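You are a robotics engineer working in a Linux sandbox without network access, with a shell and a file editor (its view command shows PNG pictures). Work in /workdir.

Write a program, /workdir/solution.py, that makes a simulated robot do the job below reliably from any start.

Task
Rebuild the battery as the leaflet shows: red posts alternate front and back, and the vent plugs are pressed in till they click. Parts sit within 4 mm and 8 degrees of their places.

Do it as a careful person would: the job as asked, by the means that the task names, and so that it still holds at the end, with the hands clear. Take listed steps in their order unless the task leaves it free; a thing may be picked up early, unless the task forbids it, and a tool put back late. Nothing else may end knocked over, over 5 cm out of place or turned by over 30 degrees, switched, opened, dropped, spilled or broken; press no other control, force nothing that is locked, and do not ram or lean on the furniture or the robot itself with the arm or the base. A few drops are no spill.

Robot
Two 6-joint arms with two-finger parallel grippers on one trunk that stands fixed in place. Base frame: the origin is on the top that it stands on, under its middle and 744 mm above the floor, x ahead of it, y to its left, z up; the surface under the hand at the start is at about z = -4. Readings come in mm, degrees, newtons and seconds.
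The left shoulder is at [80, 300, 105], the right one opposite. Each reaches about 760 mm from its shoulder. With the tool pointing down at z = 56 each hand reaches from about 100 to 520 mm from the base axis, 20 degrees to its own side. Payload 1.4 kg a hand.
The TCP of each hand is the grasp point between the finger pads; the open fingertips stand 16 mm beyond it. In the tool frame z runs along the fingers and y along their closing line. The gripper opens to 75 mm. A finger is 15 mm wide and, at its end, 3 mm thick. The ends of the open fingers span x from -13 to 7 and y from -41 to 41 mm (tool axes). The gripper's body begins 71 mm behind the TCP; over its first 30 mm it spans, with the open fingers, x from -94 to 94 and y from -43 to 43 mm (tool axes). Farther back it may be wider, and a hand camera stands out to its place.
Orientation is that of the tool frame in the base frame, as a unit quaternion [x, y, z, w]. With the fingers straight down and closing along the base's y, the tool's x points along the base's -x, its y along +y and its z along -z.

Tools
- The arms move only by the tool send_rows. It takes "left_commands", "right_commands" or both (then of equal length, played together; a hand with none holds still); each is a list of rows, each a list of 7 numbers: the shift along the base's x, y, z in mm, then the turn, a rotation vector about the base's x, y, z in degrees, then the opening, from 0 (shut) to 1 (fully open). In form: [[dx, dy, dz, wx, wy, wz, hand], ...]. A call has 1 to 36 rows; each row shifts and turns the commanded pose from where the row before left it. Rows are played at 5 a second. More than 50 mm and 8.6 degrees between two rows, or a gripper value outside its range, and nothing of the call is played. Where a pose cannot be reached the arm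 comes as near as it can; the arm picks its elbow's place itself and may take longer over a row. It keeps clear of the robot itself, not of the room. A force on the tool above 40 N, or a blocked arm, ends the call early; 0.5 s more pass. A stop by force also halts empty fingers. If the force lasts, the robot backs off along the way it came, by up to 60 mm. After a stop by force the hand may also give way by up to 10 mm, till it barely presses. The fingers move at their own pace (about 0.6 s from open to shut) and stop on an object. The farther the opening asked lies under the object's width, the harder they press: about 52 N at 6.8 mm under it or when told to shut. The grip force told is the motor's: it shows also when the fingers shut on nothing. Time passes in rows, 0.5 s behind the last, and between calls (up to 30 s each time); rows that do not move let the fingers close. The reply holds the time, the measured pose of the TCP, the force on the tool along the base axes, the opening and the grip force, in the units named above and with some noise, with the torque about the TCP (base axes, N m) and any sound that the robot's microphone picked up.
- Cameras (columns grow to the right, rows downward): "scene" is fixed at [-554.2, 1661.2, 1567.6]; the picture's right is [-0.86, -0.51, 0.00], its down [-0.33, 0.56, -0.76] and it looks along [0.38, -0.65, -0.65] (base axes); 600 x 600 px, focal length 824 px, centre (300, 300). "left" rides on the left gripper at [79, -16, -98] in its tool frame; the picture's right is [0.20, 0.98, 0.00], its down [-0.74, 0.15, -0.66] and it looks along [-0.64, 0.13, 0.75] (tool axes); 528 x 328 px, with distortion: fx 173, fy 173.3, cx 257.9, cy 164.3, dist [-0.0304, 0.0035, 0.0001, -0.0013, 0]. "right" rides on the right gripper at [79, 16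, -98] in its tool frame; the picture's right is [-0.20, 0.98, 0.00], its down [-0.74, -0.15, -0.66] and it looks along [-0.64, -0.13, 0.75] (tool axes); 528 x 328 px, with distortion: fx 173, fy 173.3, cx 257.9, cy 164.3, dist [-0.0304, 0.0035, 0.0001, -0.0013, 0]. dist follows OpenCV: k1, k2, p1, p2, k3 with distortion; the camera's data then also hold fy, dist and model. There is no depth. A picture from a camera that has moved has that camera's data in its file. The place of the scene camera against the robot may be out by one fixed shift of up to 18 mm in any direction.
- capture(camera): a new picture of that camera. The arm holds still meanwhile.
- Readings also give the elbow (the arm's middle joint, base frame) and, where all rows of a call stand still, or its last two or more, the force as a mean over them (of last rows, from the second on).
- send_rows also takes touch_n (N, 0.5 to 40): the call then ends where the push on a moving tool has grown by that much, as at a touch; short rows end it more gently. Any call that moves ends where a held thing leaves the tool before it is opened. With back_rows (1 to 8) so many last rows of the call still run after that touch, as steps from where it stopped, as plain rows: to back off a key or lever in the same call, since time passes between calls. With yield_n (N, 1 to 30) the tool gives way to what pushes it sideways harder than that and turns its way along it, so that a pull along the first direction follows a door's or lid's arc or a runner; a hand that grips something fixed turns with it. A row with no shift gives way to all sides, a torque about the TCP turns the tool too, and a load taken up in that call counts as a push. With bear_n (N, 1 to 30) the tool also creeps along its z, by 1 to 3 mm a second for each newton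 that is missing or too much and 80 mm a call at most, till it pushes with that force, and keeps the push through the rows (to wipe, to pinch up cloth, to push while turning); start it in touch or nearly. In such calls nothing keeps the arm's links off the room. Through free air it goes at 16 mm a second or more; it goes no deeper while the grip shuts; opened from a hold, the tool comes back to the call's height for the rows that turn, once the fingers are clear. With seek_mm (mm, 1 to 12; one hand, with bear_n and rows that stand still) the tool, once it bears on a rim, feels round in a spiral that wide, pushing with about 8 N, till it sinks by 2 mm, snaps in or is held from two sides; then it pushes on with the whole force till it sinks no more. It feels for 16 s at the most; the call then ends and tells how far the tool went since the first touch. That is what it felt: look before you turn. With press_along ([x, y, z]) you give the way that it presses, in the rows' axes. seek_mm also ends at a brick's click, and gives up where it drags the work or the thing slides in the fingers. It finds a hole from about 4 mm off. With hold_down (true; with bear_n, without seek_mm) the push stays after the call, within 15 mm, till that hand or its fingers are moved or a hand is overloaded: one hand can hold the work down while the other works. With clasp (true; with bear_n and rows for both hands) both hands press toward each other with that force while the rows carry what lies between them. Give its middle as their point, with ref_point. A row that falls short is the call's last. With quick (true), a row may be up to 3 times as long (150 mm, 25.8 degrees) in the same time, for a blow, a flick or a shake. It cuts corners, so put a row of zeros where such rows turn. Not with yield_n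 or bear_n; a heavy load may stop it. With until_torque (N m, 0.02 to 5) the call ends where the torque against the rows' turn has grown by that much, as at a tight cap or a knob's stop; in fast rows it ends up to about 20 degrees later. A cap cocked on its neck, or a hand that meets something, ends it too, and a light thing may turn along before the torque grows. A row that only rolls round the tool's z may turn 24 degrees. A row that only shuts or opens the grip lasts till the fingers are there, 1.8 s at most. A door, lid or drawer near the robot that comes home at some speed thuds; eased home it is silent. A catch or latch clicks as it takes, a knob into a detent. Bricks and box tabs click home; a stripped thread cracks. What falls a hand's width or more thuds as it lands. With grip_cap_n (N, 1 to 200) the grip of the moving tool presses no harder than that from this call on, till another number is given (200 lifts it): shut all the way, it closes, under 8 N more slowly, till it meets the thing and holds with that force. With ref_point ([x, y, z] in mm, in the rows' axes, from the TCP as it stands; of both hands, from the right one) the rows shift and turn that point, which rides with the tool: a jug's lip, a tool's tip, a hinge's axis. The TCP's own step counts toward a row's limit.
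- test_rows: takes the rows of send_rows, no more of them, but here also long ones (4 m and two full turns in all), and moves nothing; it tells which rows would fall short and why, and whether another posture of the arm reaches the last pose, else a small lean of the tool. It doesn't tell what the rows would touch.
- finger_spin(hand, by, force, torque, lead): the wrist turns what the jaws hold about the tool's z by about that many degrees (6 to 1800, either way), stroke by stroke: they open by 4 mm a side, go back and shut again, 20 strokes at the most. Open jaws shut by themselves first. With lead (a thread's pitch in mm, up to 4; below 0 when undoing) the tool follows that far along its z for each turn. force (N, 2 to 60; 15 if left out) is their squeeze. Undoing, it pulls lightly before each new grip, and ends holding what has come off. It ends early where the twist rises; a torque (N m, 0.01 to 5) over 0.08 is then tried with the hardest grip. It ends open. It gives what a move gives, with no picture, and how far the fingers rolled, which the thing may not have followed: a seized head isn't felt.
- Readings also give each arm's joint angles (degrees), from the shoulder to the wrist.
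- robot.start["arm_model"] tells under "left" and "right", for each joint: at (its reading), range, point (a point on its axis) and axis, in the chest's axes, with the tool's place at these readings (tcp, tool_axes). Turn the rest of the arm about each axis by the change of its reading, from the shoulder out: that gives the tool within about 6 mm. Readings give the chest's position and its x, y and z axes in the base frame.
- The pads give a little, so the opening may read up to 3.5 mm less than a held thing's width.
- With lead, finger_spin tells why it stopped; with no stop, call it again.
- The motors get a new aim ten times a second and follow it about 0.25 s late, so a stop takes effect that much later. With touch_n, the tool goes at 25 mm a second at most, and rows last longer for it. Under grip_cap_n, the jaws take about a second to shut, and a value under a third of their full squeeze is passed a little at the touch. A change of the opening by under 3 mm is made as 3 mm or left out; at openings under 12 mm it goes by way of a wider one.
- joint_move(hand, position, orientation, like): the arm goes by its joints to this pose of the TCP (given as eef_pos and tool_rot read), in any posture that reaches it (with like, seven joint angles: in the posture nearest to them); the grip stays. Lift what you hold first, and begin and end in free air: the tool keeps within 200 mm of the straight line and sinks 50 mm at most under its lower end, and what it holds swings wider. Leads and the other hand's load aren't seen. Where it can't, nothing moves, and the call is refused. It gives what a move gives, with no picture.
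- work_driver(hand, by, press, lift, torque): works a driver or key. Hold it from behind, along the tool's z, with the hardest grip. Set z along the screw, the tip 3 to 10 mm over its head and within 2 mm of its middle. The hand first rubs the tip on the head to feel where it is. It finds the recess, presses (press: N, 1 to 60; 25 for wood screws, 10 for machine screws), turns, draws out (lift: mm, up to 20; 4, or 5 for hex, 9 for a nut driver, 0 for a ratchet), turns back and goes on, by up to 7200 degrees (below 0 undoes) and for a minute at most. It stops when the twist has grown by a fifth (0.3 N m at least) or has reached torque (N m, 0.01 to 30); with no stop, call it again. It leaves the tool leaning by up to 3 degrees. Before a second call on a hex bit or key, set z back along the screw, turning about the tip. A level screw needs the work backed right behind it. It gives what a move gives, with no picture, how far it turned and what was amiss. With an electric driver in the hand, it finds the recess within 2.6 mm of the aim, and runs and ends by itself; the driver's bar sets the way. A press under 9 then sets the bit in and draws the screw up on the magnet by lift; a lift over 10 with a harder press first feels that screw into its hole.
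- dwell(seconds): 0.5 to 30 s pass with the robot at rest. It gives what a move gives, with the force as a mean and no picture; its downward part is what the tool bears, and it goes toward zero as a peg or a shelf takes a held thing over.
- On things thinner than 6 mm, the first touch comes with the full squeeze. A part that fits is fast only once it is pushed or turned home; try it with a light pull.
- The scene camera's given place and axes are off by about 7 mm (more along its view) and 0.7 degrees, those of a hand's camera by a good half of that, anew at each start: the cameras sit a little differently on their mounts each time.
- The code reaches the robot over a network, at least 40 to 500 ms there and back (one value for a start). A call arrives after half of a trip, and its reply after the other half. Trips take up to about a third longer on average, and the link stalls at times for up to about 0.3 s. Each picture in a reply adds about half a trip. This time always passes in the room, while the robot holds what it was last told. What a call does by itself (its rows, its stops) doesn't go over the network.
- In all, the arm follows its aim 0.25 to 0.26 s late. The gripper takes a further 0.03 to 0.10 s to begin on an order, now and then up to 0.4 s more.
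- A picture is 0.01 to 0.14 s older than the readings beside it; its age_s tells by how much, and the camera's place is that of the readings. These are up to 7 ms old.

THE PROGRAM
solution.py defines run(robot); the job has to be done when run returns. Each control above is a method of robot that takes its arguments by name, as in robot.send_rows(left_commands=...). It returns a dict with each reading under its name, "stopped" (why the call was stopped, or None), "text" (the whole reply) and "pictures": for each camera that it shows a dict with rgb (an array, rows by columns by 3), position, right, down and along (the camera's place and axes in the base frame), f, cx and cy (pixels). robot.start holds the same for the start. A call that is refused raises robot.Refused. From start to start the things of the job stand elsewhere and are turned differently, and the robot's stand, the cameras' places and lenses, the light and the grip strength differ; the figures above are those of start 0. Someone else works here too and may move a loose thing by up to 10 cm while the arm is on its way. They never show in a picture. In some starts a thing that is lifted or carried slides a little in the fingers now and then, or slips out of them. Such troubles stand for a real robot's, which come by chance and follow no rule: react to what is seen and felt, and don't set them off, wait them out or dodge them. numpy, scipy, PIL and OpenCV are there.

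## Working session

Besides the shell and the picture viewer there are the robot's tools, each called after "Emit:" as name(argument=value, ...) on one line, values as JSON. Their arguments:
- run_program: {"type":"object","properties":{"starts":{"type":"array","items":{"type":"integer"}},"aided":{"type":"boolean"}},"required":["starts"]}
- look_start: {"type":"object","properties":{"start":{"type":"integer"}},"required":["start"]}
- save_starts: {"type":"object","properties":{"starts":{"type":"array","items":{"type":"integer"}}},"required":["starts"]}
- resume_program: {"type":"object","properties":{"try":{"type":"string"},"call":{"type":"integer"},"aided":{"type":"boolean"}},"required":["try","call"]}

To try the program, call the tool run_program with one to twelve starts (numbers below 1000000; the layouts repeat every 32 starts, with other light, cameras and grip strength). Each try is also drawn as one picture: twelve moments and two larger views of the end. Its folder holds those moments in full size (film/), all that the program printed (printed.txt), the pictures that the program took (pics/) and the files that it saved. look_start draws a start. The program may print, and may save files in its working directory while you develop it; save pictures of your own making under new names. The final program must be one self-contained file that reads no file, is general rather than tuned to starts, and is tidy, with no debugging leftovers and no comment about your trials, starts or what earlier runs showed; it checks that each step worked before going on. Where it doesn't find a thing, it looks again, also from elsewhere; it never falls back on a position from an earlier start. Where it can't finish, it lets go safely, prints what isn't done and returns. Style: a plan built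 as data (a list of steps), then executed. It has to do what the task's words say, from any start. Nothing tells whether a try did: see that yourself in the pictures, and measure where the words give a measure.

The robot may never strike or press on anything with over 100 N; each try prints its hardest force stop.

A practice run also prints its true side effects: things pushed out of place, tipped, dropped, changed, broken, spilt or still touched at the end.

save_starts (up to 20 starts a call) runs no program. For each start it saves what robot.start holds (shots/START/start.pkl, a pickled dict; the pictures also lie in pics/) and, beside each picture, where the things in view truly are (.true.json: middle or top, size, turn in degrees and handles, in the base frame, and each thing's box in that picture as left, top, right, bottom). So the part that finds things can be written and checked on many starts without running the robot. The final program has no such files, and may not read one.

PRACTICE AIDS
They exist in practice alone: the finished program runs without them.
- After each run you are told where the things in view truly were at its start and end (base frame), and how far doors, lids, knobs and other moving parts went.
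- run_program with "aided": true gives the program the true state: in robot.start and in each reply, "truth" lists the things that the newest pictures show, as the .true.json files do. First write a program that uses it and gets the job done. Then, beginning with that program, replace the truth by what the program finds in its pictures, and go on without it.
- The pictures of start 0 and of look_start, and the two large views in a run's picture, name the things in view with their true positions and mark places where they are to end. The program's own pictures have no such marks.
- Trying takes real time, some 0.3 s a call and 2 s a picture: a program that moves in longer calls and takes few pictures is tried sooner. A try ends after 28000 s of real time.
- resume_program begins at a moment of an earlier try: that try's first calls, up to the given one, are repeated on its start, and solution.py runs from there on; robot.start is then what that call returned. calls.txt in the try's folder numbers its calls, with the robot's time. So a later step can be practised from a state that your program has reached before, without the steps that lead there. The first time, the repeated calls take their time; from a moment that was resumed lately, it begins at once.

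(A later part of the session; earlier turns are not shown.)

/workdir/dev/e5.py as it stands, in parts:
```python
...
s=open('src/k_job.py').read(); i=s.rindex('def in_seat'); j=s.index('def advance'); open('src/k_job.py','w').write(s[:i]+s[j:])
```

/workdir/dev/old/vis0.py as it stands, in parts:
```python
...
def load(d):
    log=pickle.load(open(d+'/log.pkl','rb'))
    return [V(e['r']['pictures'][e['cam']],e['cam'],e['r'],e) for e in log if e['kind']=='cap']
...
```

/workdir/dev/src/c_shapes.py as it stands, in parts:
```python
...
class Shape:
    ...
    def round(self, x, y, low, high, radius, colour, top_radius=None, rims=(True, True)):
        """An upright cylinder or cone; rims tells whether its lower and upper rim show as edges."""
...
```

Emit:
run_program(starts=[1057,1060,1063,1068,1072,1073,1079,1082,1083,1084,1086,1087])

```text
start 1057: the program ran to its end; ended at 1250 s after 564 calls; force stops 0; side effects: none; picture: runs/043_start1057/film.png
truly, at the start (base frame, mm): lead plate pack middle [231.0, 405.0, 49.0], turned -127.0 degrees; lead plate pack middle [507.0, 456.0, 22.0], turned 77.0 degrees; lead plate pack middle [262.0, 313.0, 49.0], turned -25.0 degrees; lead plate pack middle [357.0, 201.0, 49.0], turned 71.0 degrees; lead plate pack middle [457.0, 72.0, 49.0], turned 21.0 degrees; lead plate pack middle [253.0, 232.0, 49.0], turned 97.0 degrees; battery lid middle [387.0, -240.0, 20.0], turned -103.0 degrees; lead link middle [466.0, -7.0, -1.0], turned -152.0 degrees; lead link middle [161.0, -42.0, -1.0], turned 81.0 degrees; lead link middle [235.0, 145.0, -1.0], turned 129.0 degrees; lead link middle [500.0, -243.0, -1.0], turned -19.0 degrees; lead link middle [344.0, -368.0, 4.0], turned -83.0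 degrees; plus terminal cover middle [106.0, -143.0, 5.0], turned -135.0 degrees; vent plug middle [319.0, -121.0, 12.0], turned 77.0 degrees; vent plug middle [309.0, -160.0, 12.0], turned 77.0 degrees; vent plug middle [300.0, -199.0, 12.0], turned 77.0 degrees
truly, at the end (base frame, mm): lead plate pack middle [335.0, 75.0, 55.0], turned -103.0 degrees; lead plate pack middle [314.0, -10.0, 55.0], turned 76.0 degrees; lead plate pack middle [347.0, 131.0, 55.0], turned -103.0 degrees; lead plate pack middle [342.0, 102.0, 55.0], turned 76.0 degrees; lead plate pack middle [327.0, 47.0, 55.0], turned 76.0 degrees; lead plate pack middle [320.0, 18.0, 55.0], turned -104.0 degrees; battery lid middle [330.0, 62.0, 92.0], turned -104.0 degrees; lead link middle [341.0, -1.0, 99.0], turned -103.0 degrees; lead link middle [314.0, 95.0, 99.0], turned -104.0 degrees; lead link middle [369.0, 111.0, 99.0], turned -104.0 degrees; lead link middle [299.0, 39.0, 99.0], turned -104.0 degrees; lead link middle [355.0, 56.0, 99.0], turned 76.0 degrees; plus terminal cover middle [323.0, 138.0, 105.0], turned -38.0 degrees; vent plug middle [348.0, 132.0, 106.0], turned -27.0 degrees; vent plug middle [341.0, 104.0, 106.0], turned -28.0 degrees; vent plug middle [334.0, 76.0, 106.0], turned 39.0 degrees
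plate pack of cell 6: stopped in row 36 (left hand): the held thing left the tool
The battery is rebuilt.

start 1060: the program ran to its end; ended at 1467 s after 691 calls; force stops 0; side effects: none; picture: runs/043_start1060/film.png
truly, at the start (base frame, mm): lead plate pack middle [439.0, 168.0, 49.0], turned -109.0 degrees; lead plate pack middle [527.0, 364.0, 49.0], turned 40.0 degrees; lead plate pack middle [208.0, 222.0, 49.0], turned 173.0 degrees; lead plate pack middle [395.0, 322.0, 57.0], turned -98.0 degrees; lead plate pack middle [420.0, 90.0, 49.0], turned 116.0 degrees; lead plate pack middle [340.0, 212.0, 54.0], turned -13.0 degrees; battery lid middle [395.0, -227.0, 20.0], turned -96.0 degrees; lead link middle [183.0, 2.0, -1.0], turned -70.0 degrees; lead link middle [438.0, 27.0, -1.0], turned 8.0 degrees; lead link middle [477.0, -391.0, -1.0], turned -70.0 degrees; lead link middle [446.0, -44.0, -1.0], turned 144.0 degrees; plus terminal cover middle [114.0, 21.0, 5.0], turned -135.0 degrees; vent plug middle [303.0, -198.0, 12.0], turned 84.0 degrees; vent plug middle [299.0, -237.0, 12.0], turned 84.0 degrees; vent plug middle [295.0, -277.0, 12.0], turned 84.0 degrees; vent plug middle [347.0, -397.0, 4.0], turned 128.0 degrees
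truly, at the end (base frame, mm): lead plate pack middle [295.0, 19.0, 54.0], turned -96.0 degrees; lead plate pack middle [304.0, 106.0, 54.0], turned 84.0 degrees; lead plate pack middle [292.0, -8.0, 54.0], turned 85.0 degrees; lead plate pack middle [300.0, 77.0, 54.0], turned -96.0 degrees; lead plate pack middle [299.0, 48.0, 54.0], turned 84.0 degrees; lead plate pack middle [307.0, 135.0, 54.0], turned -95.0 degrees; battery lid middle [299.0, 63.0, 92.0], turned 84.0 degrees; lead link middle [324.0, 60.0, 99.0], turned 85.0 degrees; lead link middle [277.0, 93.0, 99.0], turned 84.0 degrees; lead link middle [329.0, 118.0, 99.0], turned 83.0 degrees; lead link middle [318.0, 3.0, 99.0], turned -94.0 degrees; lead link middle [272.0, 36.0, 99.0], turned -97.0 degrees; plus terminal cover middle [282.0, 137.0, 105.0], turned -96.0 degrees; vent plug middle [307.0, 135.0, 105.0], turned 100.0 degrees; vent plug middle [304.0, 106.0, 105.0], turned -12.0 degrees; vent plug middle [301.0, 77.0, 105.0], turned -126.0 degrees
plate pack of cell 2: it doesn't go in
plate pack of cell 2: it doesn't go in
link of cells 4 and 5: it is not where it was
The battery is rebuilt.

start 1063: the program ran to its end; ended at 1555 s after 875 calls; force stops 0; side effects: none; picture: runs/043_start1063/film.png
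truly, at the start (base frame, mm): lead plate pack middle [73.0, -136.0, 50.0], turned -99.0 degrees; lead plate pack middle [478.0, -48.0, 16.0], turned 178.0 degrees; lead plate pack middle [404.0, -135.0, 50.0], turned 97.0 degrees; lead plate pack middle [314.0, 63.0, 58.0], turned -41.0 degrees; lead plate pack middle [407.0, 19.0, 58.0], turned 92.0 degrees; lead plate pack middle [383.0, -320.0, 50.0], turned -171.0 degrees; battery lid middle [457.0, -576.0, 20.0], turned 0.0 degrees; lead link middle [126.0, -251.0, 1.0], turned 105.0 degrees; lead link middle [405.0, -229.0, 1.0], turned 158.0 degrees; lead link middle [277.0, -481.0, 7.0], turned 92.0 degrees; lead link middle [141.0, -402.0, 1.0], turned 99.0 degrees; lead link middle [510.0, -494.0, 1.0], turned -155.0 degrees; plus terminal cover middle [379.0, -654.0, 12.0], turned -162.0 degrees; vent plug middle [292.0, -361.0, 8.0], turned -48.0 degrees; vent plug middle [310.0, -468.0, 14.0], turned 91.0 degrees; vent plug middle [310.0, -508.0, 14.0], turned 91.0 degrees
truly, at the end (base frame, mm): lead plate pack middle [275.0, -206.0, 56.0], turned 91.0 degrees; lead plate pack middle [277.0, -322.0, 56.0], turned 90.0 degrees; lead plate pack middle [278.0, -292.0, 56.0], turned -89.0 degrees; lead plate pack middle [275.0, -235.0, 56.0], turned -89.0 degrees; lead plate pack middle [277.0, -264.0, 56.0], turned 91.0 degrees; lead plate pack middle [275.0, -177.0, 56.0], turned -89.0 degrees; battery lid middle [275.0, -249.0, 93.0], turned 91.0 degrees; lead link middle [302.0, -306.0, 101.0], turned -91.0 degrees; lead link middle [299.0, -191.0, 101.0], turned 90.0 degrees; lead link middle [301.0, -248.0, 101.0], turned 92.0 degrees; lead link middle [250.0, -221.0, 101.0], turned 91.0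 degrees; lead link middle [252.0, -278.0, 101.0], turned -89.0 degrees; plus terminal cover middle [250.0, -177.0, 106.0], turned -4.0 degrees; vent plug middle [277.0, -321.0, 107.0], turned -95.0 degrees; vent plug middle [274.0, -176.0, 107.0], turned -2.0 degrees; vent plug middle [275.0, -205.0, 107.0], turned -178.0 degrees
plate pack of cell 2: stopped in row 5 (right hand): the held thing left the tool
plate pack of cell 2: stopped in row 3 (right hand): the held thing left the tool
plate pack of cell 6: stopped in row 5 (right hand): the held thing left the tool
link of cells 5 and 6: the arm fell short
vent plug of cell 6: it doesn't go in
The battery is rebuilt.

start 1068: the program ran to its end; ended at 1290 s after 751 calls; force stops 0; side effects: none; picture: runs/043_start1068/film.png
truly, at the start (base frame, mm): lead plate pack middle [183.0, 211.0, 49.0], turned 98.0 degrees; lead plate pack middle [532.0, 383.0, 49.0], turned -179.0 degrees; lead plate pack middle [449.0, 208.0, 49.0], turned -27.0 degrees; lead plate pack middle [190.0, 311.0, 49.0], turned -75.0 degrees; lead plate pack middle [193.0, 477.0, 49.0], turned -59.0 degrees; lead plate pack middle [436.0, 86.0, 49.0], turned -161.0 degrees; battery lid middle [423.0, -178.0, 20.0], turned -94.0 degrees; lead link middle [131.0, 35.0, -1.0], turned 154.0 degrees; lead link middle [226.0, -217.0, 5.0], turned 177.0 degrees; lead link middle [436.0, 11.0, -1.0], turned 142.0 degrees; lead link middle [200.0, 83.0, -1.0], turned -89.0 degrees; lead link middle [110.0, -64.0, -1.0], turned 50.0 degrees; plus terminal cover middle [263.0, -74.0, 11.0], turned 136.0 degrees; vent plug middle [333.0, -6.0, 4.0], turned 5.0 degrees; vent plug middle [333.0, -112.0, 12.0],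 turned 86.0 degrees; vent plug middle [330.0, -152.0, 12.0], turned 86.0 degrees
truly, at the end (base frame, mm): lead plate pack middle [320.0, 152.0, 55.0], turned 86.0 degrees; lead plate pack middle [314.0, 65.0, 55.0], turned -94.0 degrees; lead plate pack middle [323.0, 181.0, 55.0], turned -94.0 degrees; lead plate pack middle [316.0, 96.0, 55.0], turned 86.0 degrees; lead plate pack middle [312.0, 37.0, 55.0], turned 87.0 degrees; lead plate pack middle [318.0, 123.0, 55.0], turned -93.0 degrees; battery lid middle [317.0, 109.0, 92.0], turned -94.0 degrees; lead link middle [342.0, 107.0, 99.0], turned -94.0 degrees; lead link middle [337.0, 49.0, 99.0], turned 85.0 degrees; lead link middle [294.0, 139.0, 99.0], turned 84.0 degrees; lead link middle [346.0, 164.0, 99.0], turned 86.0 degrees; lead link middle [290.0, 82.0, 99.0], turned -95.0 degrees; plus terminal cover middle [297.0, 183.0, 105.0], turned 178.0 degrees; vent plug middle [314.0, 65.0, 105.0], turned 102.0 degrees; vent plug middle [322.0, 181.0, 105.0], turned 127.0 degrees; vent plug middle [320.0, 152.0, 105.0], turned -9.0 degrees
The battery is rebuilt.

start 1072: the program ran to its end; ended at 1091 s after 610 calls; force stops 0; side effects: none; picture: runs/043_start1072/film.png
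truly, at the start (base frame, mm): lead plate pack middle [415.0, 195.0, 50.0], turned 6.0 degrees; lead plate pack middle [141.0, 158.0, 50.0], turned -174.0 degrees; lead plate pack middle [292.0, 130.0, 58.0], turned -37.0 degrees; lead plate pack middle [382.0, -113.0, 50.0], turned 38.0 degrees; lead plate pack middle [118.0, -131.0, 50.0], turned 20.0 degrees; lead plate pack middle [469.0, 239.0, 50.0], turned 175.0 degrees; battery lid middle [434.0, -348.0, 21.0], turned -83.0 degrees; lead link middle [351.0, -4.0, 0.0], turned -30.0 degrees; lead link middle [450.0, -186.0, 0.0], turned 15.0 degrees; lead link middle [231.0, -260.0, 6.0], turned -6.0 degrees; lead link middle [169.0, -33.0, 0.0], turned -83.0 degrees; lead link middle [137.0, -350.0, 0.0], turned -167.0 degrees; plus terminal cover middle [192.0, -524.0, 6.0], turned 61.0 degrees; vent plug middle [329.0, -261.0, 13.0], turned 97.0 degrees; vent plug middle [334.0, -300.0, 13.0], turned 97.0 degrees; vent plug middle [339.0, -340.0, 13.0], turned 97.0 degrees
truly, at the end (base frame, mm): lead plate pack middle [279.0, -99.0, 55.0], turned 97.0 degrees; lead plate pack middle [269.0, -13.0, 55.0], turned -83.0 degrees; lead plate pack middle [273.0, -41.0, 55.0], turned 97.0 degrees; lead plate pack middle [276.0, -70.0, 55.0], turned -83.0 degrees; lead plate pack middle [286.0, -156.0, 55.0], turned 97.0 degrees; battery lid middle [278.0, -85.0, 93.0], turned -83.0 degrees; lead link middle [256.0, -117.0, 100.0], turned 100.0 degrees; lead link middle [249.0, -59.0, 100.0], turned -83.0 degrees; lead link middle [302.0, -81.0, 100.0], turned -83.0 degrees; lead link middle [295.0, -24.0, 100.0], turned 96.0 degrees; charger hood middle [213.0, 566.0, 70.0], turned -83.0 degrees; hood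 thumb nut middle [263.0, 502.0, 101.0], turned -83.0 degrees; charger chassis middle [207.0, 566.0, 56.0], turned -83.0 degrees; repair board middle [215.0, 547.0, 5.0], turned -83.0 degrees; blue plug middle [264.0, -546.0, 1.0], turned -83.0 degrees; blue plug middle [269.0, -587.0, 1.0], turned -83.0 degrees
plate pack of cell 4: it doesn't go in
The battery is rebuilt.

start 1073: the program ran to its end; ended at 1458 s after 916 calls; force stops 0; side effects: none; picture: runs/043_start1073/film.png
truly, at the start (base frame, mm): lead plate pack middle [145.0, 756.0, 53.0], turned -56.0 degrees; lead plate pack middle [159.0, 531.0, 53.0], turned -68.0 degrees; lead plate pack middle [561.0, 757.0, 53.0], turned -29.0 degrees; lead plate pack middle [446.0, 482.0, 53.0], turned 150.0 degrees; lead plate pack middle [415.0, 702.0, 61.0], turned -93.0 degrees; lead plate pack middle [359.0, 649.0, 61.0], turned -103.0 degrees; battery lid middle [406.0, 330.0, 18.0], turned -91.0 degrees; lead link middle [420.0, 298.0, 8.0], turned 116.0 degrees; lead link middle [150.0, 473.0, 3.0], turned 160.0 degrees; lead link middle [451.0, 69.0, 9.0], turned -48.0 degrees; lead link middle [494.0, 157.0, 3.0], turned -119.0 degrees; lead link middle [213.0, 442.0, 3.0], turned -164.0 degrees; vent plug middle [331.0, 310.0, 8.0], turned -103.0 degrees; vent plug middle [320.0, 222.0, 16.0], turned 87.0 degrees; vent plug middle [318.0, 182.0, 16.0], turned 87.0 degrees; vent plug middle [316.0, 142.0, 16.0], turned 87.0 degrees
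truly, at the end (base frame, mm): lead plate pack middle [298.0, 372.0, 59.0], turned 87.0 degrees; lead plate pack middle [303.0, 457.0, 59.0], turned -93.0 degrees; lead plate pack middle [298.0, 399.0, 59.0], turned -93.0 degrees; lead plate pack middle [303.0, 487.0, 59.0], turned 87.0 degrees; lead plate pack middle [300.0, 428.0, 59.0], turned 87.0 degrees; lead plate pack middle [305.0, 515.0, 59.0], turned -93.0 degrees; battery lid middle [301.0, 443.0, 96.0], turned -93.0 degrees; lead link middle [323.0, 384.0, 103.0], turned 87.0 degrees; lead link middle [328.0, 499.0, 103.0], turned 87.0 degrees; lead link middle [326.0, 442.0, 103.0], turned 86.0 degrees; lead link middle [277.0, 472.0, 103.0], turned -93.0 degrees; lead link middle [275.0, 415.0, 103.0], turned -93.0 degrees; plus terminal cover middle [279.0, 515.0, 109.0], turned -82.0 degrees; vent plug middle [304.0, 515.0, 110.0], turned 143.0 degrees; vent plug middle [303.0, 486.0, 110.0], turned -6.0 degrees; vent plug middle [301.0, 457.0, 110.0], turned 174.0 degrees
plate pack of cell 4: stopped in row 6 (left hand): the held thing left the tool
plate pack of cell 5: stopped in row 5 (left hand): the held thing left the tool
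link of cells 3 and 4: the fingers don't get round it
The battery is rebuilt.

start 1079: the program ran to its end; ended at 1130 s after 616 calls; force stops 0; side effects: none; picture: runs/043_start1079/film.png
truly, at the start (base frame, mm): lead plate pack middle [359.0, 685.0, 57.0], turned 67.0 degrees; lead plate pack middle [197.0, 489.0, 53.0], turned 100.0 degrees; lead plate pack middle [519.0, 363.0, 53.0], turned 40.0 degrees; lead plate pack middle [652.0, 548.0, 53.0], turned -26.0 degrees; lead plate pack middle [386.0, 462.0, 53.0], turned -71.0 degrees; lead plate pack middle [523.0, 503.0, 61.0], turned -102.0 degrees; battery lid middle [448.0, 26.0, 24.0], turned -102.0 degrees; lead link middle [263.0, 35.0, 9.0], turned 33.0 degrees; lead link middle [468.0, 269.0, 3.0], turned -58.0 degrees; lead link middle [292.0, 381.0, 3.0], turned -80.0 degrees; lead link middle [259.0, -59.0, 9.0], turned 118.0 degrees; lead link middle [465.0, 163.0, 7.0], turned -173.0 degrees; plus terminal cover middle [162.0, -39.0, 9.0], turned 128.0 degrees; vent plug middle [394.0, 192.0, 6.0], turned 177.0 degrees; vent plug middle [368.0, 104.0, 16.0], turned 78.0 degrees; vent plug middle [360.0, 64.0, 16.0], turned 78.0 degrees
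truly, at the end (base frame, mm): lead plate pack middle [388.0, 338.0, 59.0], turned -102.0 degrees; lead plate pack middle [382.0, 311.0, 59.0], turned 78.0 degrees; lead plate pack middle [394.0, 368.0, 59.0], turned 78.0 degrees; lead plate pack middle [369.0, 255.0, 59.0], turned 78.0 degrees; lead plate pack middle [399.0, 395.0, 59.0], turned -102.0 degrees; lead plate pack middle [375.0, 283.0, 59.0], turned -102.0 degrees; battery lid middle [384.0, 324.0, 96.0], turned -102.0 degrees; lead link middle [353.0, 302.0, 103.0], turned 75.0 degrees; lead link middle [408.0, 319.0, 103.0], turned -102.0 degrees; lead link middle [420.0, 376.0, 103.0], turned 79.0 degrees; lead link middle [396.0, 263.0, 103.0], turned 79.0 degrees; lead link middle [366.0, 358.0, 103.0], turned 78.0 degrees; plus terminal cover middle [374.0, 400.0, 109.0], turned -154.0 degrees; vent plug middle [369.0, 253.0, 109.0], turned 140.0 degrees; vent plug middle [399.0, 395.0, 109.0], turned -68.0 degrees; vent plug middle [393.0, 367.0, 109.0], turned 156.0 degrees
link of cells 3 and 4: stopped in row 4 (left hand): the held thing left the tool
The battery is rebuilt.

start 1082: the program ran to its end; ended at 2040 s after 957 calls; force stops 0; side effects: none; picture: runs/043_start1082/film.png
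truly, at the start (base frame, mm): lead plate pack middle [150.0, 23.0, 51.0], turned -96.0 degrees; lead plate pack middle [588.0, 38.0, 51.0], turned 98.0 degrees; lead plate pack middle [300.0, -32.0, 59.0], turned -83.0 degrees; lead plate pack middle [446.0, -166.0, 51.0], turned 70.0 degrees; lead plate pack middle [175.0, -206.0, 51.0], turned -158.0 degrees; lead plate pack middle [552.0, 103.0, 51.0], turned 122.0 degrees; battery lid middle [499.0, -494.0, 22.0], turned -83.0 degrees; lead link middle [500.0, -284.0, 1.0], turned -136.0 degrees; lead link middle [247.0, -290.0, 1.0], turned 96.0 degrees; lead link middle [141.0, -517.0, 1.0], turned -31.0 degrees; lead link middle [628.0, -523.0, 1.0], turned -102.0 degrees; lead link middle [297.0, -408.0, 7.0], turned 150.0 degrees; plus terminal cover middle [259.0, -596.0, 7.0], turned -170.0 degrees; vent plug middle [425.0, -236.0, 6.0], turned 142.0 degrees; vent plug middle [399.0, -446.0, 14.0], turned 97.0 degrees; vent plug middle [404.0, -486.0, 14.0], turned 97.0 degrees
truly, at the end (base frame, mm): lead plate pack middle [340.0, -187.0, 57.0], turned 97.0 degrees; lead plate pack middle [353.0, -302.0, 57.0], turned 97.0 degrees; lead plate pack middle [342.0, -216.0, 57.0], turned -83.0 degrees; lead plate pack middle [345.0, -245.0, 57.0], turned 97.0 degrees; lead plate pack middle [350.0, -273.0, 57.0], turned -83.0 degrees; battery lid middle [343.0, -231.0, 94.0], turned -83.0 degrees; lead link middle [322.0, -263.0, 101.0], turned -82.0 degrees; lead link middle [362.0, -170.0, 101.0], turned -82.0 degrees; lead link middle [368.0, -227.0, 101.0], turned 97.0 degrees; lead link middle [375.0, -285.0, 101.0], turned -83.0 degrees; lead link middle [316.0, -205.0, 101.0], turned -84.0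 degrees; plus terminal cover middle [310.0, -162.0, 107.0], turned -72.0 degrees; vent plug middle [335.0, -159.0, 107.0], turned -53.0 degrees; vent plug middle [338.0, -188.0, 107.0], turned 14.0 degrees; vent plug middle [342.0, -217.0, 107.0], turned 13.0 degrees; vent plug middle [345.0, -246.0, 107.0], turned 14.0 degrees
plate pack of cell 1: stopped in row 5 (right hand): the held thing left the tool
link of cells 3 and 4: it doesn't go in
link of cells 3 and 4: stopped in row 5 (right hand): the held thing left the tool
link of cells 5 and 6: it is not where it was
link of cells 5 and 6: it is not where it was
link of cells 5 and 6: it is not where it was
link of cells 5 and 6: it is not where it was
The battery is rebuilt.

start 1083: the program ran to its end; ended at 1274 s after 564 calls; force stops 0; side effects: none; picture: runs/043_start1083/film.png
truly, at the start (base frame, mm): lead plate pack middle [225.0, -219.0, 45.0], turned 103.0 degrees; lead plate pack middle [98.0, -80.0, 45.0], turned -70.0 degrees; lead plate pack middle [163.0, 31.0, 45.0], turned 33.0 degrees; lead plate pack middle [500.0, 84.0, 45.0], turned 86.0 degrees; lead plate pack middle [486.0, -272.0, 45.0], turned -19.0 degrees; lead plate pack middle [477.0, -165.0, 45.0], turned -37.0 degrees; battery lid middle [562.0, -568.0, 13.0], turned 176.0 degrees; lead link middle [274.0, -543.0, -4.0], turned -20.0 degrees; lead link middle [524.0, -343.0, 0.0], turned 99.0 degrees; lead link middle [239.0, -293.0, -4.0], turned 125.0 degrees; lead link middle [297.0, -405.0, 2.0], turned -126.0 degrees; lead link middle [211.0, -408.0, -4.0], turned -152.0 degrees; plus terminal cover middle [377.0, -525.0, 7.0], turned 149.0 degrees; vent plug middle [398.0, -341.0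, 1.0], turned -166.0 degrees; vent plug middle [410.0, -441.0, 9.0], turned 99.0 degrees; vent plug middle [416.0, -481.0, 9.0], turned 99.0 degrees
truly, at the end (base frame, mm): lead plate pack middle [338.0, -186.0, 51.0], turned 100.0 degrees; lead plate pack middle [342.0, -215.0, 51.0], turned -81.0 degrees; lead plate pack middle [347.0, -243.0, 51.0], turned 99.0 degrees; lead plate pack middle [358.0, -300.0, 51.0], turned 99.0 degrees; lead plate pack middle [334.0, -158.0, 51.0], turned -80.0 degrees; lead plate pack middle [353.0, -272.0, 51.0], turned -81.0 degrees; battery lid middle [345.0, -230.0, 88.0], turned -81.0 degrees; lead link middle [379.0, -282.0, 96.0], turned 100.0 degrees; lead link middle [325.0, -261.0, 96.0], turned 99.0 degrees; lead link middle [360.0, -168.0, 96.0], turned -81.0 degrees; lead link middle [315.0, -205.0, 96.0], turned -81.0 degrees; lead link middle [369.0, -225.0, 96.0], turned -80.0 degrees; plus terminal cover middle [309.0, -162.0, 101.0], turned -113.0 degrees; vent plug middle [357.0, -301.0, 102.0], turned 90.0 degrees; vent plug middle [333.0, -158.0, 102.0], turned 154.0 degrees; vent plug middle [337.0, -187.0, 102.0], turned -161.0 degrees
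vent plug of cell 1: it is not where it was
The battery is rebuilt.

start 1084: the program ran to its end; ended at 1187 s after 631 calls; force stops 0; side effects: none; picture: runs/043_start1084/film.png
truly, at the start (base frame, mm): lead plate pack middle [418.0, 587.0, 59.0], turned -102.0 degrees; lead plate pack middle [285.0, 543.0, 51.0], turned -143.0 degrees; lead plate pack middle [291.0, 410.0, 51.0], turned 48.0 degrees; lead plate pack middle [617.0, 464.0, 51.0], turned -118.0 degrees; lead plate pack middle [468.0, 219.0, 51.0], turned 141.0 degrees; lead plate pack middle [498.0, 339.0, 51.0], turned -78.0 degrees; battery lid middle [419.0, -147.0, 18.0], turned 100.0 degrees; lead link middle [413.0, 64.0, 8.0], turned -175.0 degrees; lead link middle [69.0, -74.0, 2.0], turned 75.0 degrees; lead link middle [268.0, -112.0, 8.0], turned -31.0 degrees; lead link middle [412.0, 105.0, 5.0], turned 169.0 degrees; lead link middle [214.0, 0.0, 5.0], turned -128.0 degrees; plus terminal cover middle [185.0, 173.0, 8.0], turned -70.0 degrees; vent plug middle [456.0, 147.0, 7.0], turned -61.0 degrees; vent plug middle [349.0, 42.0, 15.0], turned 78.0 degrees; vent plug middle [340.0, 3.0, 15.0], turned 78.0 degrees
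truly, at the end (base frame, mm): lead plate pack middle [360.0, 221.0, 57.0], turned -103.0 degrees; lead plate pack middle [364.0, 249.0, 57.0], turned 78.0 degrees; lead plate pack middle [372.0, 278.0, 57.0], turned -102.0 degrees; lead plate pack middle [353.0, 192.0, 57.0], turned 78.0 degrees; lead plate pack middle [377.0, 305.0, 57.0], turned 78.0 degrees; lead plate pack middle [383.0, 335.0, 57.0], turned -102.0 degrees; battery lid middle [368.0, 264.0, 94.0], turned -102.0 degrees; lead link middle [337.0, 241.0, 102.0], turned -102.0 degrees; lead link middle [392.0, 258.0, 102.0], turned 77.0 degrees; lead link middle [350.0, 297.0, 102.0], turned 78.0 degrees; lead link middle [380.0, 201.0, 102.0], turned -103.0 degrees; lead link middle [404.0, 315.0, 102.0], turned -101.0 degrees; plus terminal cover middle [359.0, 340.0, 108.0], turned 3.0 degrees; vent plug middle [383.0, 335.0, 108.0], turned -96.0 degrees; vent plug middle [377.0, 306.0, 108.0], turned 156.0 degrees; vent plug middle [371.0, 278.0, 108.0], turned 156.0 degrees
link of cells 4 and 5: it is not where it was
link of cells 4 and 5: the fingers don't get round it
The battery is rebuilt.

start 1086: the program ran to its end; ended at 1469 s after 793 calls; force stops 0; side effects: none; picture: runs/043_start1086/film.png
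truly, at the start (base frame, mm): lead plate pack middle [226.0, 344.0, 53.0], turned 179.0 degrees; lead plate pack middle [316.0, 658.0, 10.0], turned 132.0 degrees; lead plate pack middle [505.0, 390.0, 53.0], turned 72.0 degrees; lead plate pack middle [691.0, 532.0, 53.0], turned -102.0 degrees; lead plate pack middle [267.0, 552.0, 53.0], turned -67.0 degrees; lead plate pack middle [481.0, 235.0, 53.0], turned 12.0 degrees; battery lid middle [214.0, -81.0, 17.0], turned 65.0 degrees; lead link middle [290.0, 418.0, 4.0], turned -162.0 degrees; lead link middle [193.0, 34.0, 4.0], turned -132.0 degrees; lead link middle [219.0, 124.0, 4.0], turned -105.0 degrees; lead link middle [439.0, -112.0, 9.0], turned 97.0 degrees; lead link middle [301.0, 147.0, 10.0], turned 179.0 degrees; vent plug middle [382.0, 137.0, 17.0], turned 78.0 degrees; vent plug middle [374.0, 98.0, 17.0], turned 78.0 degrees; vent plug middle [365.0, 59.0, 17.0], turned 78.0 degrees; vent plug middle [357.0, 20.0, 17.0], turned 78.0 degrees
truly, at the end (base frame, mm): lead plate pack middle [407.0, 389.0, 59.0], turned -102.0 degrees; lead plate pack middle [383.0, 276.0, 59.0], turned -102.0 degrees; lead plate pack middle [389.0, 304.0, 59.0], turned 78.0 degrees; lead plate pack middle [376.0, 248.0, 59.0], turned 78.0 degrees; lead plate pack middle [394.0, 332.0, 59.0], turned -102.0 degrees; lead plate pack middle [400.0, 360.0, 59.0], turned 78.0 degrees; battery lid middle [391.0, 318.0, 96.0], turned 78.0 degrees; lead link middle [362.0, 295.0, 104.0], turned -102.0 degrees; lead link middle [373.0, 351.0, 104.0], turned -103.0 degrees; lead link middle [427.0, 369.0, 104.0], turned -102.0 degrees; lead link middle [404.0, 256.0, 104.0], turned 77.0 degrees; lead link middle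 [415.0, 313.0, 104.0], turned 79.0 degrees; plus terminal cover middle [382.0, 394.0, 109.0], turned -173.0 degrees; vent plug middle [407.0, 389.0, 110.0], turned 66.0 degrees; vent plug middle [400.0, 360.0, 110.0], turned -1.0 degrees; vent plug middle [394.0, 332.0, 110.0], turned 133.0 degrees
plate pack of cell 2: it doesn't go in
plate pack of cell 5: it doesn't go in
vent plug of cell 6: it is not where it was
The battery is rebuilt.

start 1087: the program ran to its end; ended at 1327 s after 715 calls; force stops 0; side effects: none; picture: runs/043_start1087/film.png
truly, at the start (base frame, mm): lead plate pack middle [363.0, 618.0, 25.0], turned -91.0 degrees; lead plate pack middle [305.0, 460.0, 60.0], turned -91.0 degrees; lead plate pack middle [211.0, 227.0, 52.0], turned -159.0 degrees; lead plate pack middle [546.0, 514.0, 52.0], turned 75.0 degrees; lead plate pack middle [189.0, 463.0, 52.0], turned 2.0 degrees; lead plate pack middle [539.0, 454.0, 52.0], turned 86.0 degrees; battery lid middle [442.0, -87.0, 23.0], turned -91.0 degrees; lead link middle [422.0, 275.0, 3.0], turned 121.0 degrees; lead link middle [108.0, -177.0, 3.0], turned -2.0 degrees; lead link middle [98.0, -132.0, 3.0], turned 17.0 degrees; lead link middle [244.0, -37.0, 9.0], turned 79.0 degrees; lead link middle [436.0, 134.0, 3.0], turned -49.0 degrees; plus terminal cover middle [315.0, -88.0, 14.0], turned 101.0 degrees; vent plug middle [348.0, -26.0, 16.0], turned 89.0 degrees; vent plug middle [348.0, -66.0, 16.0], turned 89.0 degrees; vent plug middle [347.0, -106.0, 16.0], turned 89.0 degrees
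truly, at the end (base frame, mm): lead plate pack middle [319.0, 122.0, 58.0], turned 89.0 degrees; lead plate pack middle [321.0, 208.0, 58.0], turned -91.0 degrees; lead plate pack middle [321.0, 267.0, 58.0], turned -91.0 degrees; lead plate pack middle [321.0, 181.0, 58.0], turned 89.0 degrees; lead plate pack middle [320.0, 152.0, 58.0], turned -91.0 degrees; lead plate pack middle [322.0, 238.0, 58.0], turned 89.0 degrees; battery lid middle [320.0, 194.0, 95.0], turned -91.0 degrees; lead link middle [296.0, 223.0, 103.0], turned 88.0 degrees; lead link middle [344.0, 136.0, 103.0], turned 88.0 degrees; lead link middle [295.0, 166.0, 103.0], turned 88.0 degrees; lead link middle [345.0, 194.0, 103.0], turned 91.0 degrees; lead link middle [346.0, 252.0, 103.0], turned -90.0 degrees; plus terminal cover middle [296.0, 266.0, 108.0], turned -170.0 degrees; vent plug middle [319.0, 122.0, 109.0], turned -8.0 degrees; vent plug middle [321.0, 267.0, 109.0], turned 178.0 degrees; vent plug middle [321.0, 238.0, 109.0], turned 155.0 degrees
plate pack of cell 6: stopped in row 11 (left hand): the held thing left the tool
plate pack of cell 6: the fingers don't get round it
vent plug of cell 5: it is not where it was
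The battery is rebuilt.
```

```bash
cd /workdir; python3 - <<'E'
import cv2,numpy as np,glob
ims=[];fl=[]
for d in sorted(glob.glob('runs/043_*')):
    f=sorted(glob.glob(d+'/pics/*.png'),key=lambda s:int(s.split('/')[-1].split('_')[0]))[-1]
    im=cv2.imread(f)[50:270,110:420].astype(np.float32)
    im=np.clip(255*(im/255)**0.7,0,255).astype(np.uint8)
    im=cv2.resize(im,None,fx=1.7,fy=1.7,interpolation=cv2.INTER_CUBIC)
    cv2.putText(im,d[-4:],(5,22),0,0.7,(255,255,0),2); ims.append(im)
cv2.imwrite('/tmp/m.png',np.vstack([np.hstack(ims[k:k+3]) for k in range(0,12,3)]))
E
cmp solution.py runs/043_start1057/solution.py && echo same; grep -n "open(\|pickle\|#DEV\|trace(\|truth" solution.py; head -30 solution.py; cat runs/043_*/printed.txt | sed 's/^[^:]*: //; s/stopped in row[^:]*: //' | sort | uniq -c; grep -c "left the tool" runs/043_*/printed.txt
```

```text
same
"""Rebuilds the battery: six plate packs, the lid, five links, six vent plugs and the plus cover.

Both hand cameras first survey the bench. The survey calibrates the arms and yields a model of the
bench and its parts. The plan, a list of steps, is then carried out: each part is looked at, taken,
measured in the fingers, set in its place and checked there.
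"""
from contextlib import suppress
from copy import copy
from dataclasses import dataclass, field, replace

import cv2
import numpy as np
from scipy import ndimage, sparse
from scipy.sparse.csgraph import connected_components
from scipy.spatial import ConvexHull
from scipy.spatial.transform import Rotation

cv2.setNumThreads(1)

# --------------------------------------------------------------------------------------------------
# Geometry and the arms' kinematics (mm and degrees; poses are 4 x 4 matrices in the base frame)
# --------------------------------------------------------------------------------------------------

SIDE = {"left": 1.0, "right": -1.0}
UP = np.array([0.0, 0.0, 1.0])
TOOL_DOWN = np.diag([-1.0, 1.0, -1.0])
UPPER_ARM, FOREARM, WRIST_DROP = 264.0, np.array([245.0, 0.0, 60.0]), 74.0
WRIST_TO_TCP = np.array([44.0, 0.0, 166.3])
JOINT_LOW = np.array([-140.0, -86.0, 30.0, -86.0, -86.0, -116.5])
JOINT_HIGH = np.array([140.0, 116.0, 173.0, 87.0, 86.0, 116.5])
     12 The battery is rebuilt.
      7 it doesn't go in
      9 it is not where it was
      1 the arm fell short
      3 the fingers don't get round it
     10 the held thing left the tool
runs/043_start1057/printed.txt:1
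runs/043_start1060/printed.txt:0
runs/043_start1063/printed.txt:3
runs/043_start1068/printed.txt:0
runs/043_start1072/printed.txt:0
runs/043_start1073/printed.txt:2
runs/043_start1079/printed.txt:1
runs/043_start1082/printed.txt:2
runs/043_start1083/printed.txt:0
runs/043_start1084/printed.txt:0
runs/043_start1086/printed.txt:0
runs/043_start1087/printed.txt:1
```

View /tmp/m.png

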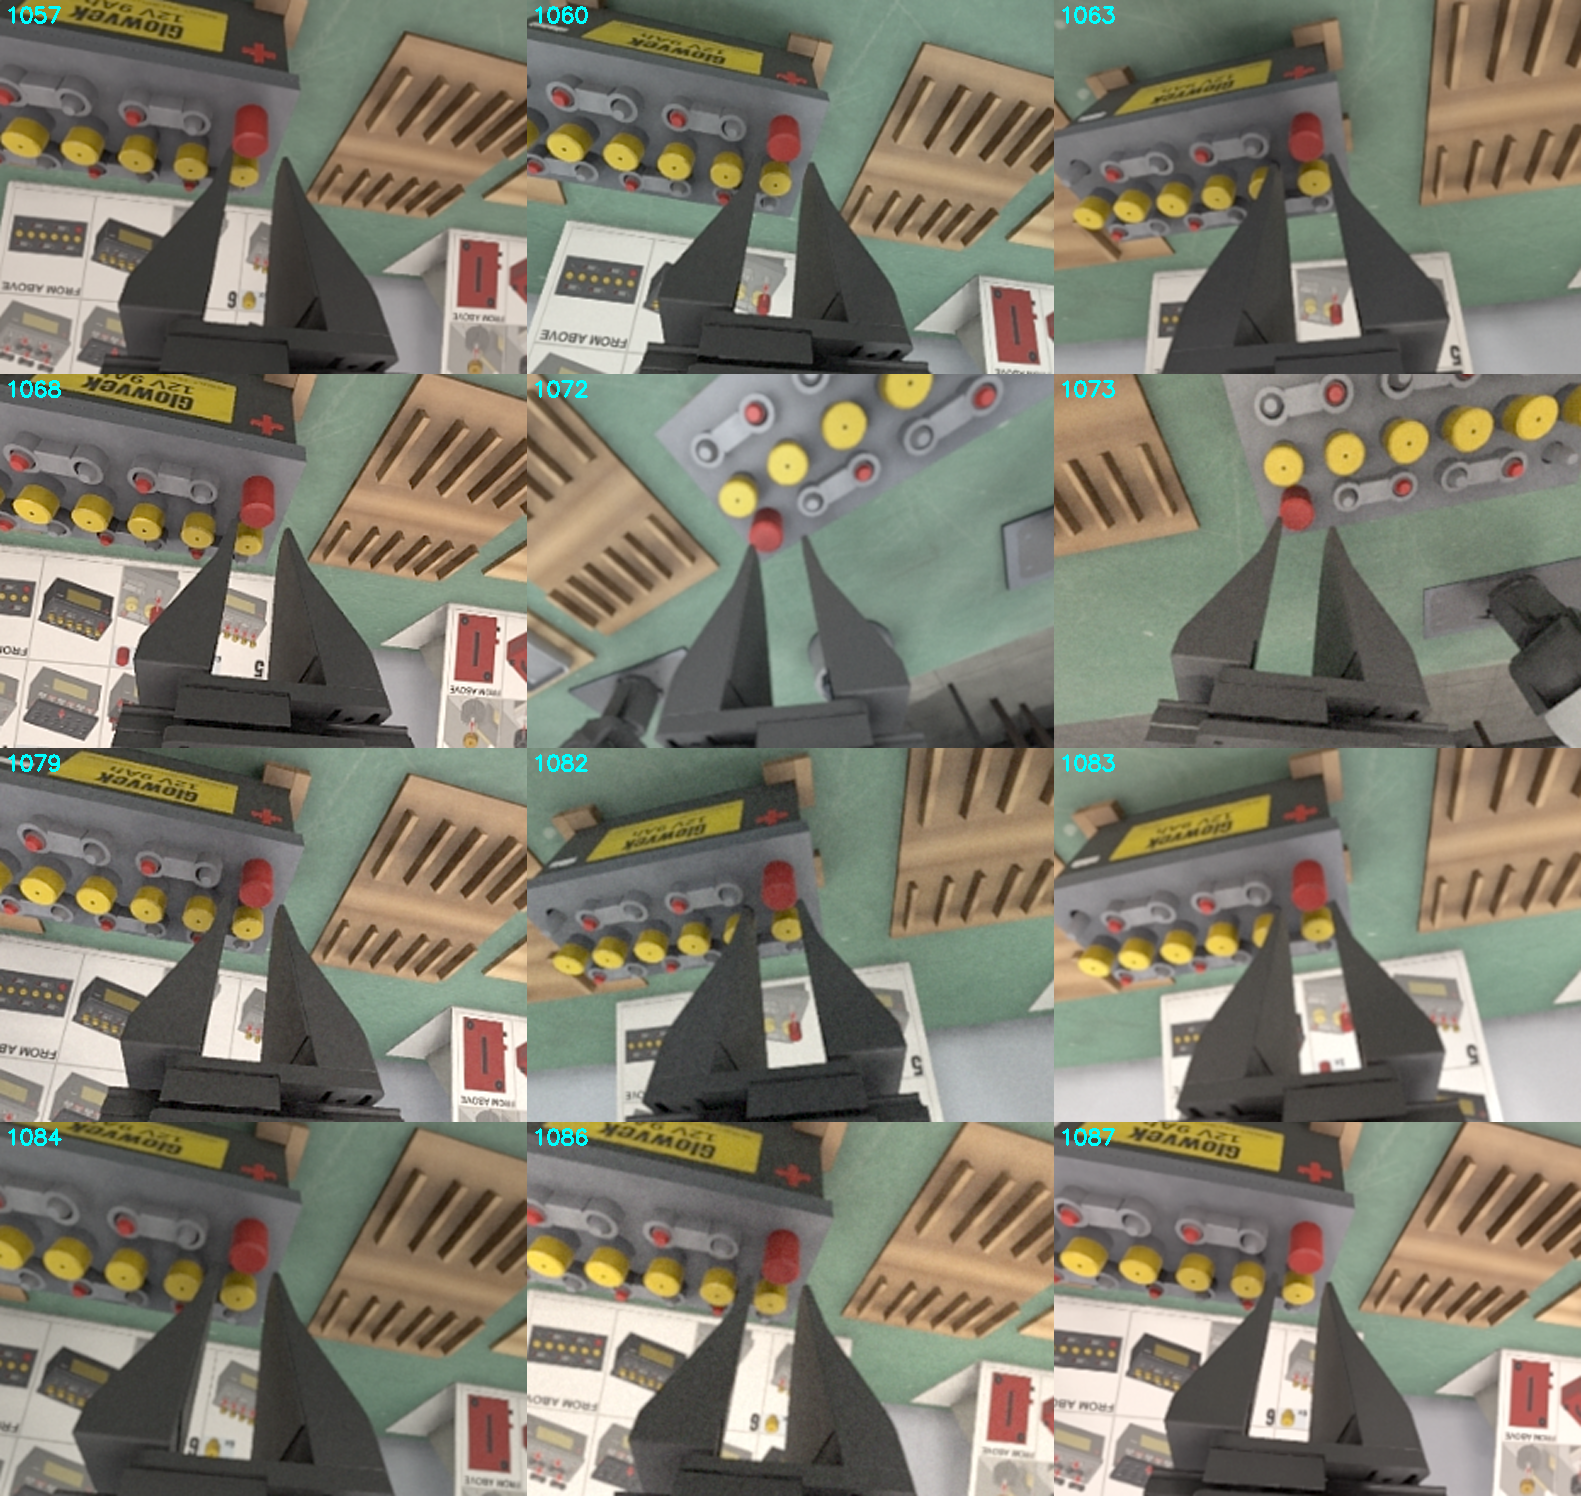

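```bash
cd /workdir; python3 - <<'E'
import json,glob
import numpy as np
d='runs/043_start1082'
calls=[l.split() for l in open(d+'/calls.txt')]
caps=[c for c in calls if c[-1]=='capture']
fs=sorted(glob.glob(d+'/pics/*.json'),key=lambda s:int(s.split('/')[-1].split('_')[0]))[3:]
n=0
for c,f in zip(caps,fs):
    if 380<int(c[0])<850:
        j=json.load(open(f))
        if j['position'][2]<300:
            if n: print('  ..',n,'survey pics'); n=0
            print(c[:2],f.split('/')[-1],np.round(j['position']),np.round(j['along'],2))
        else: n+=1
E
```

```text
['381', '816.4'] 428_right.json [ 353. -134.  239.] [ 0.13 -0.66 -0.74]
['387', '831.4'] 434_right.json [ 351. -130.  239.] [ 0.15 -0.65 -0.74]
['391', '841.2'] 439_right.json [ 354. -138.  246.] [ 0.12 -0.61 -0.79]
['397', '856.1'] 445_right.json [ 350. -141.  246.] [ 0.15 -0.58 -0.8 ]
['403', '871.2'] 451_right.json [ 348. -146.  246.] [ 0.18 -0.57 -0.8 ]
['408', '883.6'] 456_right.json [ 345. -145.  247.] [ 0.18 -0.55 -0.81]
['416', '903.6'] 465_right.json [ 497. -229.  155.] [-0.15 -0.51 -0.84]
['419', '909.5'] 468_right.json [ 479. -229.  155.] [-0.03 -0.52 -0.85]
  .. 6 survey pics
['437', '946.5'] 487_right.json [ 171. -426.  300.] [ 0.68 -0.48 -0.56]
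['439', '950.8'] 489_right.json [ 286. -382.  296.] [ 0.64  0.54 -0.54]
  .. 6 survey pics
['455', '991.5'] 506_right.json [ 184. -470.  151.] [-0.46 -0.56 -0.69]
  .. 4 survey pics
['476', '1034.8'] 527_right.json [ 317. -346.  281.] [ 0.46 -0.75 -0.47]
  .. 9 survey pics
['498', '1086.4'] 550_right.json [ 223. -453.  150.] [-0.29 -0.66 -0.69]
['507', '1107.6'] 560_right.json [ 280. -214.  233.] [ 0.7  -0.07 -0.71]
['513', '1120.3'] 566_right.json [ 279. -215.  241.] [ 0.72 -0.05 -0.69]
['515', '1126.4'] 568_right.json [ 493. -240.  152.] [-0.17 -0.64 -0.75]
['524', '1150.9'] 577_right.json [ 305. -323.  237.] [ 0.11  0.67 -0.74]
['531', '1165.9'] 585_right.json [ 304. -323.  245.] [ 0.12  0.68 -0.72]
['533', '1172.2'] 587_right.json [ 503. -480.  101.] [ 0.9  -0.37 -0.21]
  .. 7 survey pics
['551', '1205.9'] 605_right.json [ 322. -342.  275.] [ 0.46 -0.75 -0.48]
['553', '1208.6'] 607_right.json [ 172. -427.  299.] [ 0.68 -0.48 -0.55]
['555', '1212.9'] 609_right.json [ 286. -383.  296.] [ 0.64  0.54 -0.55]
  .. 4 survey pics
['566', '1239.4'] 621_right.json [ 507. -477.   99.] [ 0.9  -0.36 -0.24]
  .. 7 survey pics
['584', '1274.5'] 639_right.json [ 322. -344.  278.] [ 0.46 -0.75 -0.48]
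['586', '1279.6'] 641_right.json [ 288. -384.  295.] [ 0.64  0.53 -0.56]
  .. 5 survey pics
['599', '1310.0'] 655_right.json [ 504. -474.  100.] [ 0.91 -0.36 -0.2 ]
  .. 7 survey pics
['617', '1345.0'] 673_right.json [ 323. -344.  279.] [ 0.46 -0.75 -0.47]
['619', '1349.8'] 675_right.json [ 291. -385.  295.] [ 0.64  0.53 -0.56]
  .. 5 survey pics
['632', '1379.6'] 689_right.json [ 507. -480.  100.] [ 0.9  -0.37 -0.22]
  .. 7 survey pics
['650', '1414.6'] 707_right.json [ 325. -344.  277.] [ 0.45 -0.75 -0.48]
['652', '1419.4'] 709_right.json [ 289. -386.  295.] [ 0.64  0.52 -0.56]
  .. 35 survey pics
['711', '1507.2'] 769_left.json [289. 368. 275.] [ 0.86 -0.14 -0.48]
['712', '1507.9'] 771_right.json [ 316. -343.  281.] [ 0.46 -0.75 -0.47]
['714', '1510.6'] 773_left.json [224. 221. 294.] [ 0.83  0.22 -0.52]
['715', '1511.3'] 774_right.json [ 176. -426.  299.] [ 0.68 -0.49 -0.55]
['717', '1515.6'] 776_left.json [329. 346. 296.] [-0.02  0.82 -0.58]
['718', '1516.3'] 777_right.json [ 284. -385.  296.] [ 0.64  0.54 -0.55]
  .. 28 survey pics
['764', '1599.6'] 824_right.json [ 634. -482.  179.] [-0.18 -0.5  -0.85]
['766', '1606.3'] 826_right.json [ 503. -492.   79.] [ 0.93 -0.35 -0.11]
['780', '1639.8'] 840_right.json [ 239. -282.  170.] [ 0.99 -0.04 -0.1 ]
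['786', '1652.4'] 846_right.json [ 244. -280.  172.] [ 1.   -0.04 -0.07]
['788', '1657.7'] 848_right.json [ 395. -189.  176.] [ 0.25 -0.4  -0.88]
['800', '1689.5'] 861_right.json [ 332. -206.  256.] [-0.04  0.48 -0.88]
['814', '1718.5'] 875_right.json [ 322. -491.  175.] [ 0.6   0.31 -0.74]
['824', '1742.9'] 885_right.json [ 281. -123.  243.] [ 0.46 -0.5  -0.74]
['830', '1757.1'] 891_right.json [ 283. -124.  243.] [ 0.47 -0.49 -0.73]
['842', '1783.3'] 904_right.json [ 328. -530.  172.] [ 0.6   0.31 -0.74]
```

```bash
cd /workdir; python3 - <<'E'
import cv2,numpy as np,glob
ims=[]
for n in (587,621,655,689,824,826):
    im=cv2.imread('runs/043_start1082/pics/%d_right.png'%n)[60:190,190:350].astype(np.float32)
    im=np.clip(255*(im/255)**0.7,0,255).astype(np.uint8)
    im=cv2.resize(im,None,fx=3,fy=3,interpolation=cv2.INTER_CUBIC)
    cv2.putText(im,str(n),(5,22),0,0.7,(255,255,0),2); ims.append(im)
cv2.imwrite('/tmp/m.png',np.vstack([np.hstack(ims[k:k+3]) for k in range(0,6,3)]))
E
grep -n "def colour_match" -A22 dev/src/*.py | cut -d- -f3- | cut -c1-170
```

```text
dev/src/e_fit.py:137:def colour_match(thing, views, others=()):
    """The share of the thing's visible skin that has the right colour, each colour weighing alike."""
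    skin = thing.shape.skin
    points, normals = apply(thing.pose, skin[:, :3]), skin[:, 3:6] @ thing.pose[:3, :3].T
    colours, right, seen = skin[:, 6].astype(int), np.zeros(8), np.zeros(8)
    for view in views:
        facing = np.sum(unit(view.pose[:3, 3] - points) * normals, 1)
        pick = np.flatnonzero(facing > 0.15)
        pick = pick[in_sight(view, points[pick], [thing, *others])]
        classes = colour_classes(sample(view.rgb, view.project(points[pick])), view.light)
        right += np.bincount(colours[pick], facing[pick] * classes[np.arange(len(pick)), colours[pick]], 8)
        seen += np.bincount(colours[pick], facing[pick], 8)
    return float(np.sum(right / np.sqrt(seen + 1e-6)) / max(np.sqrt(seen).sum(), 1.0))
```

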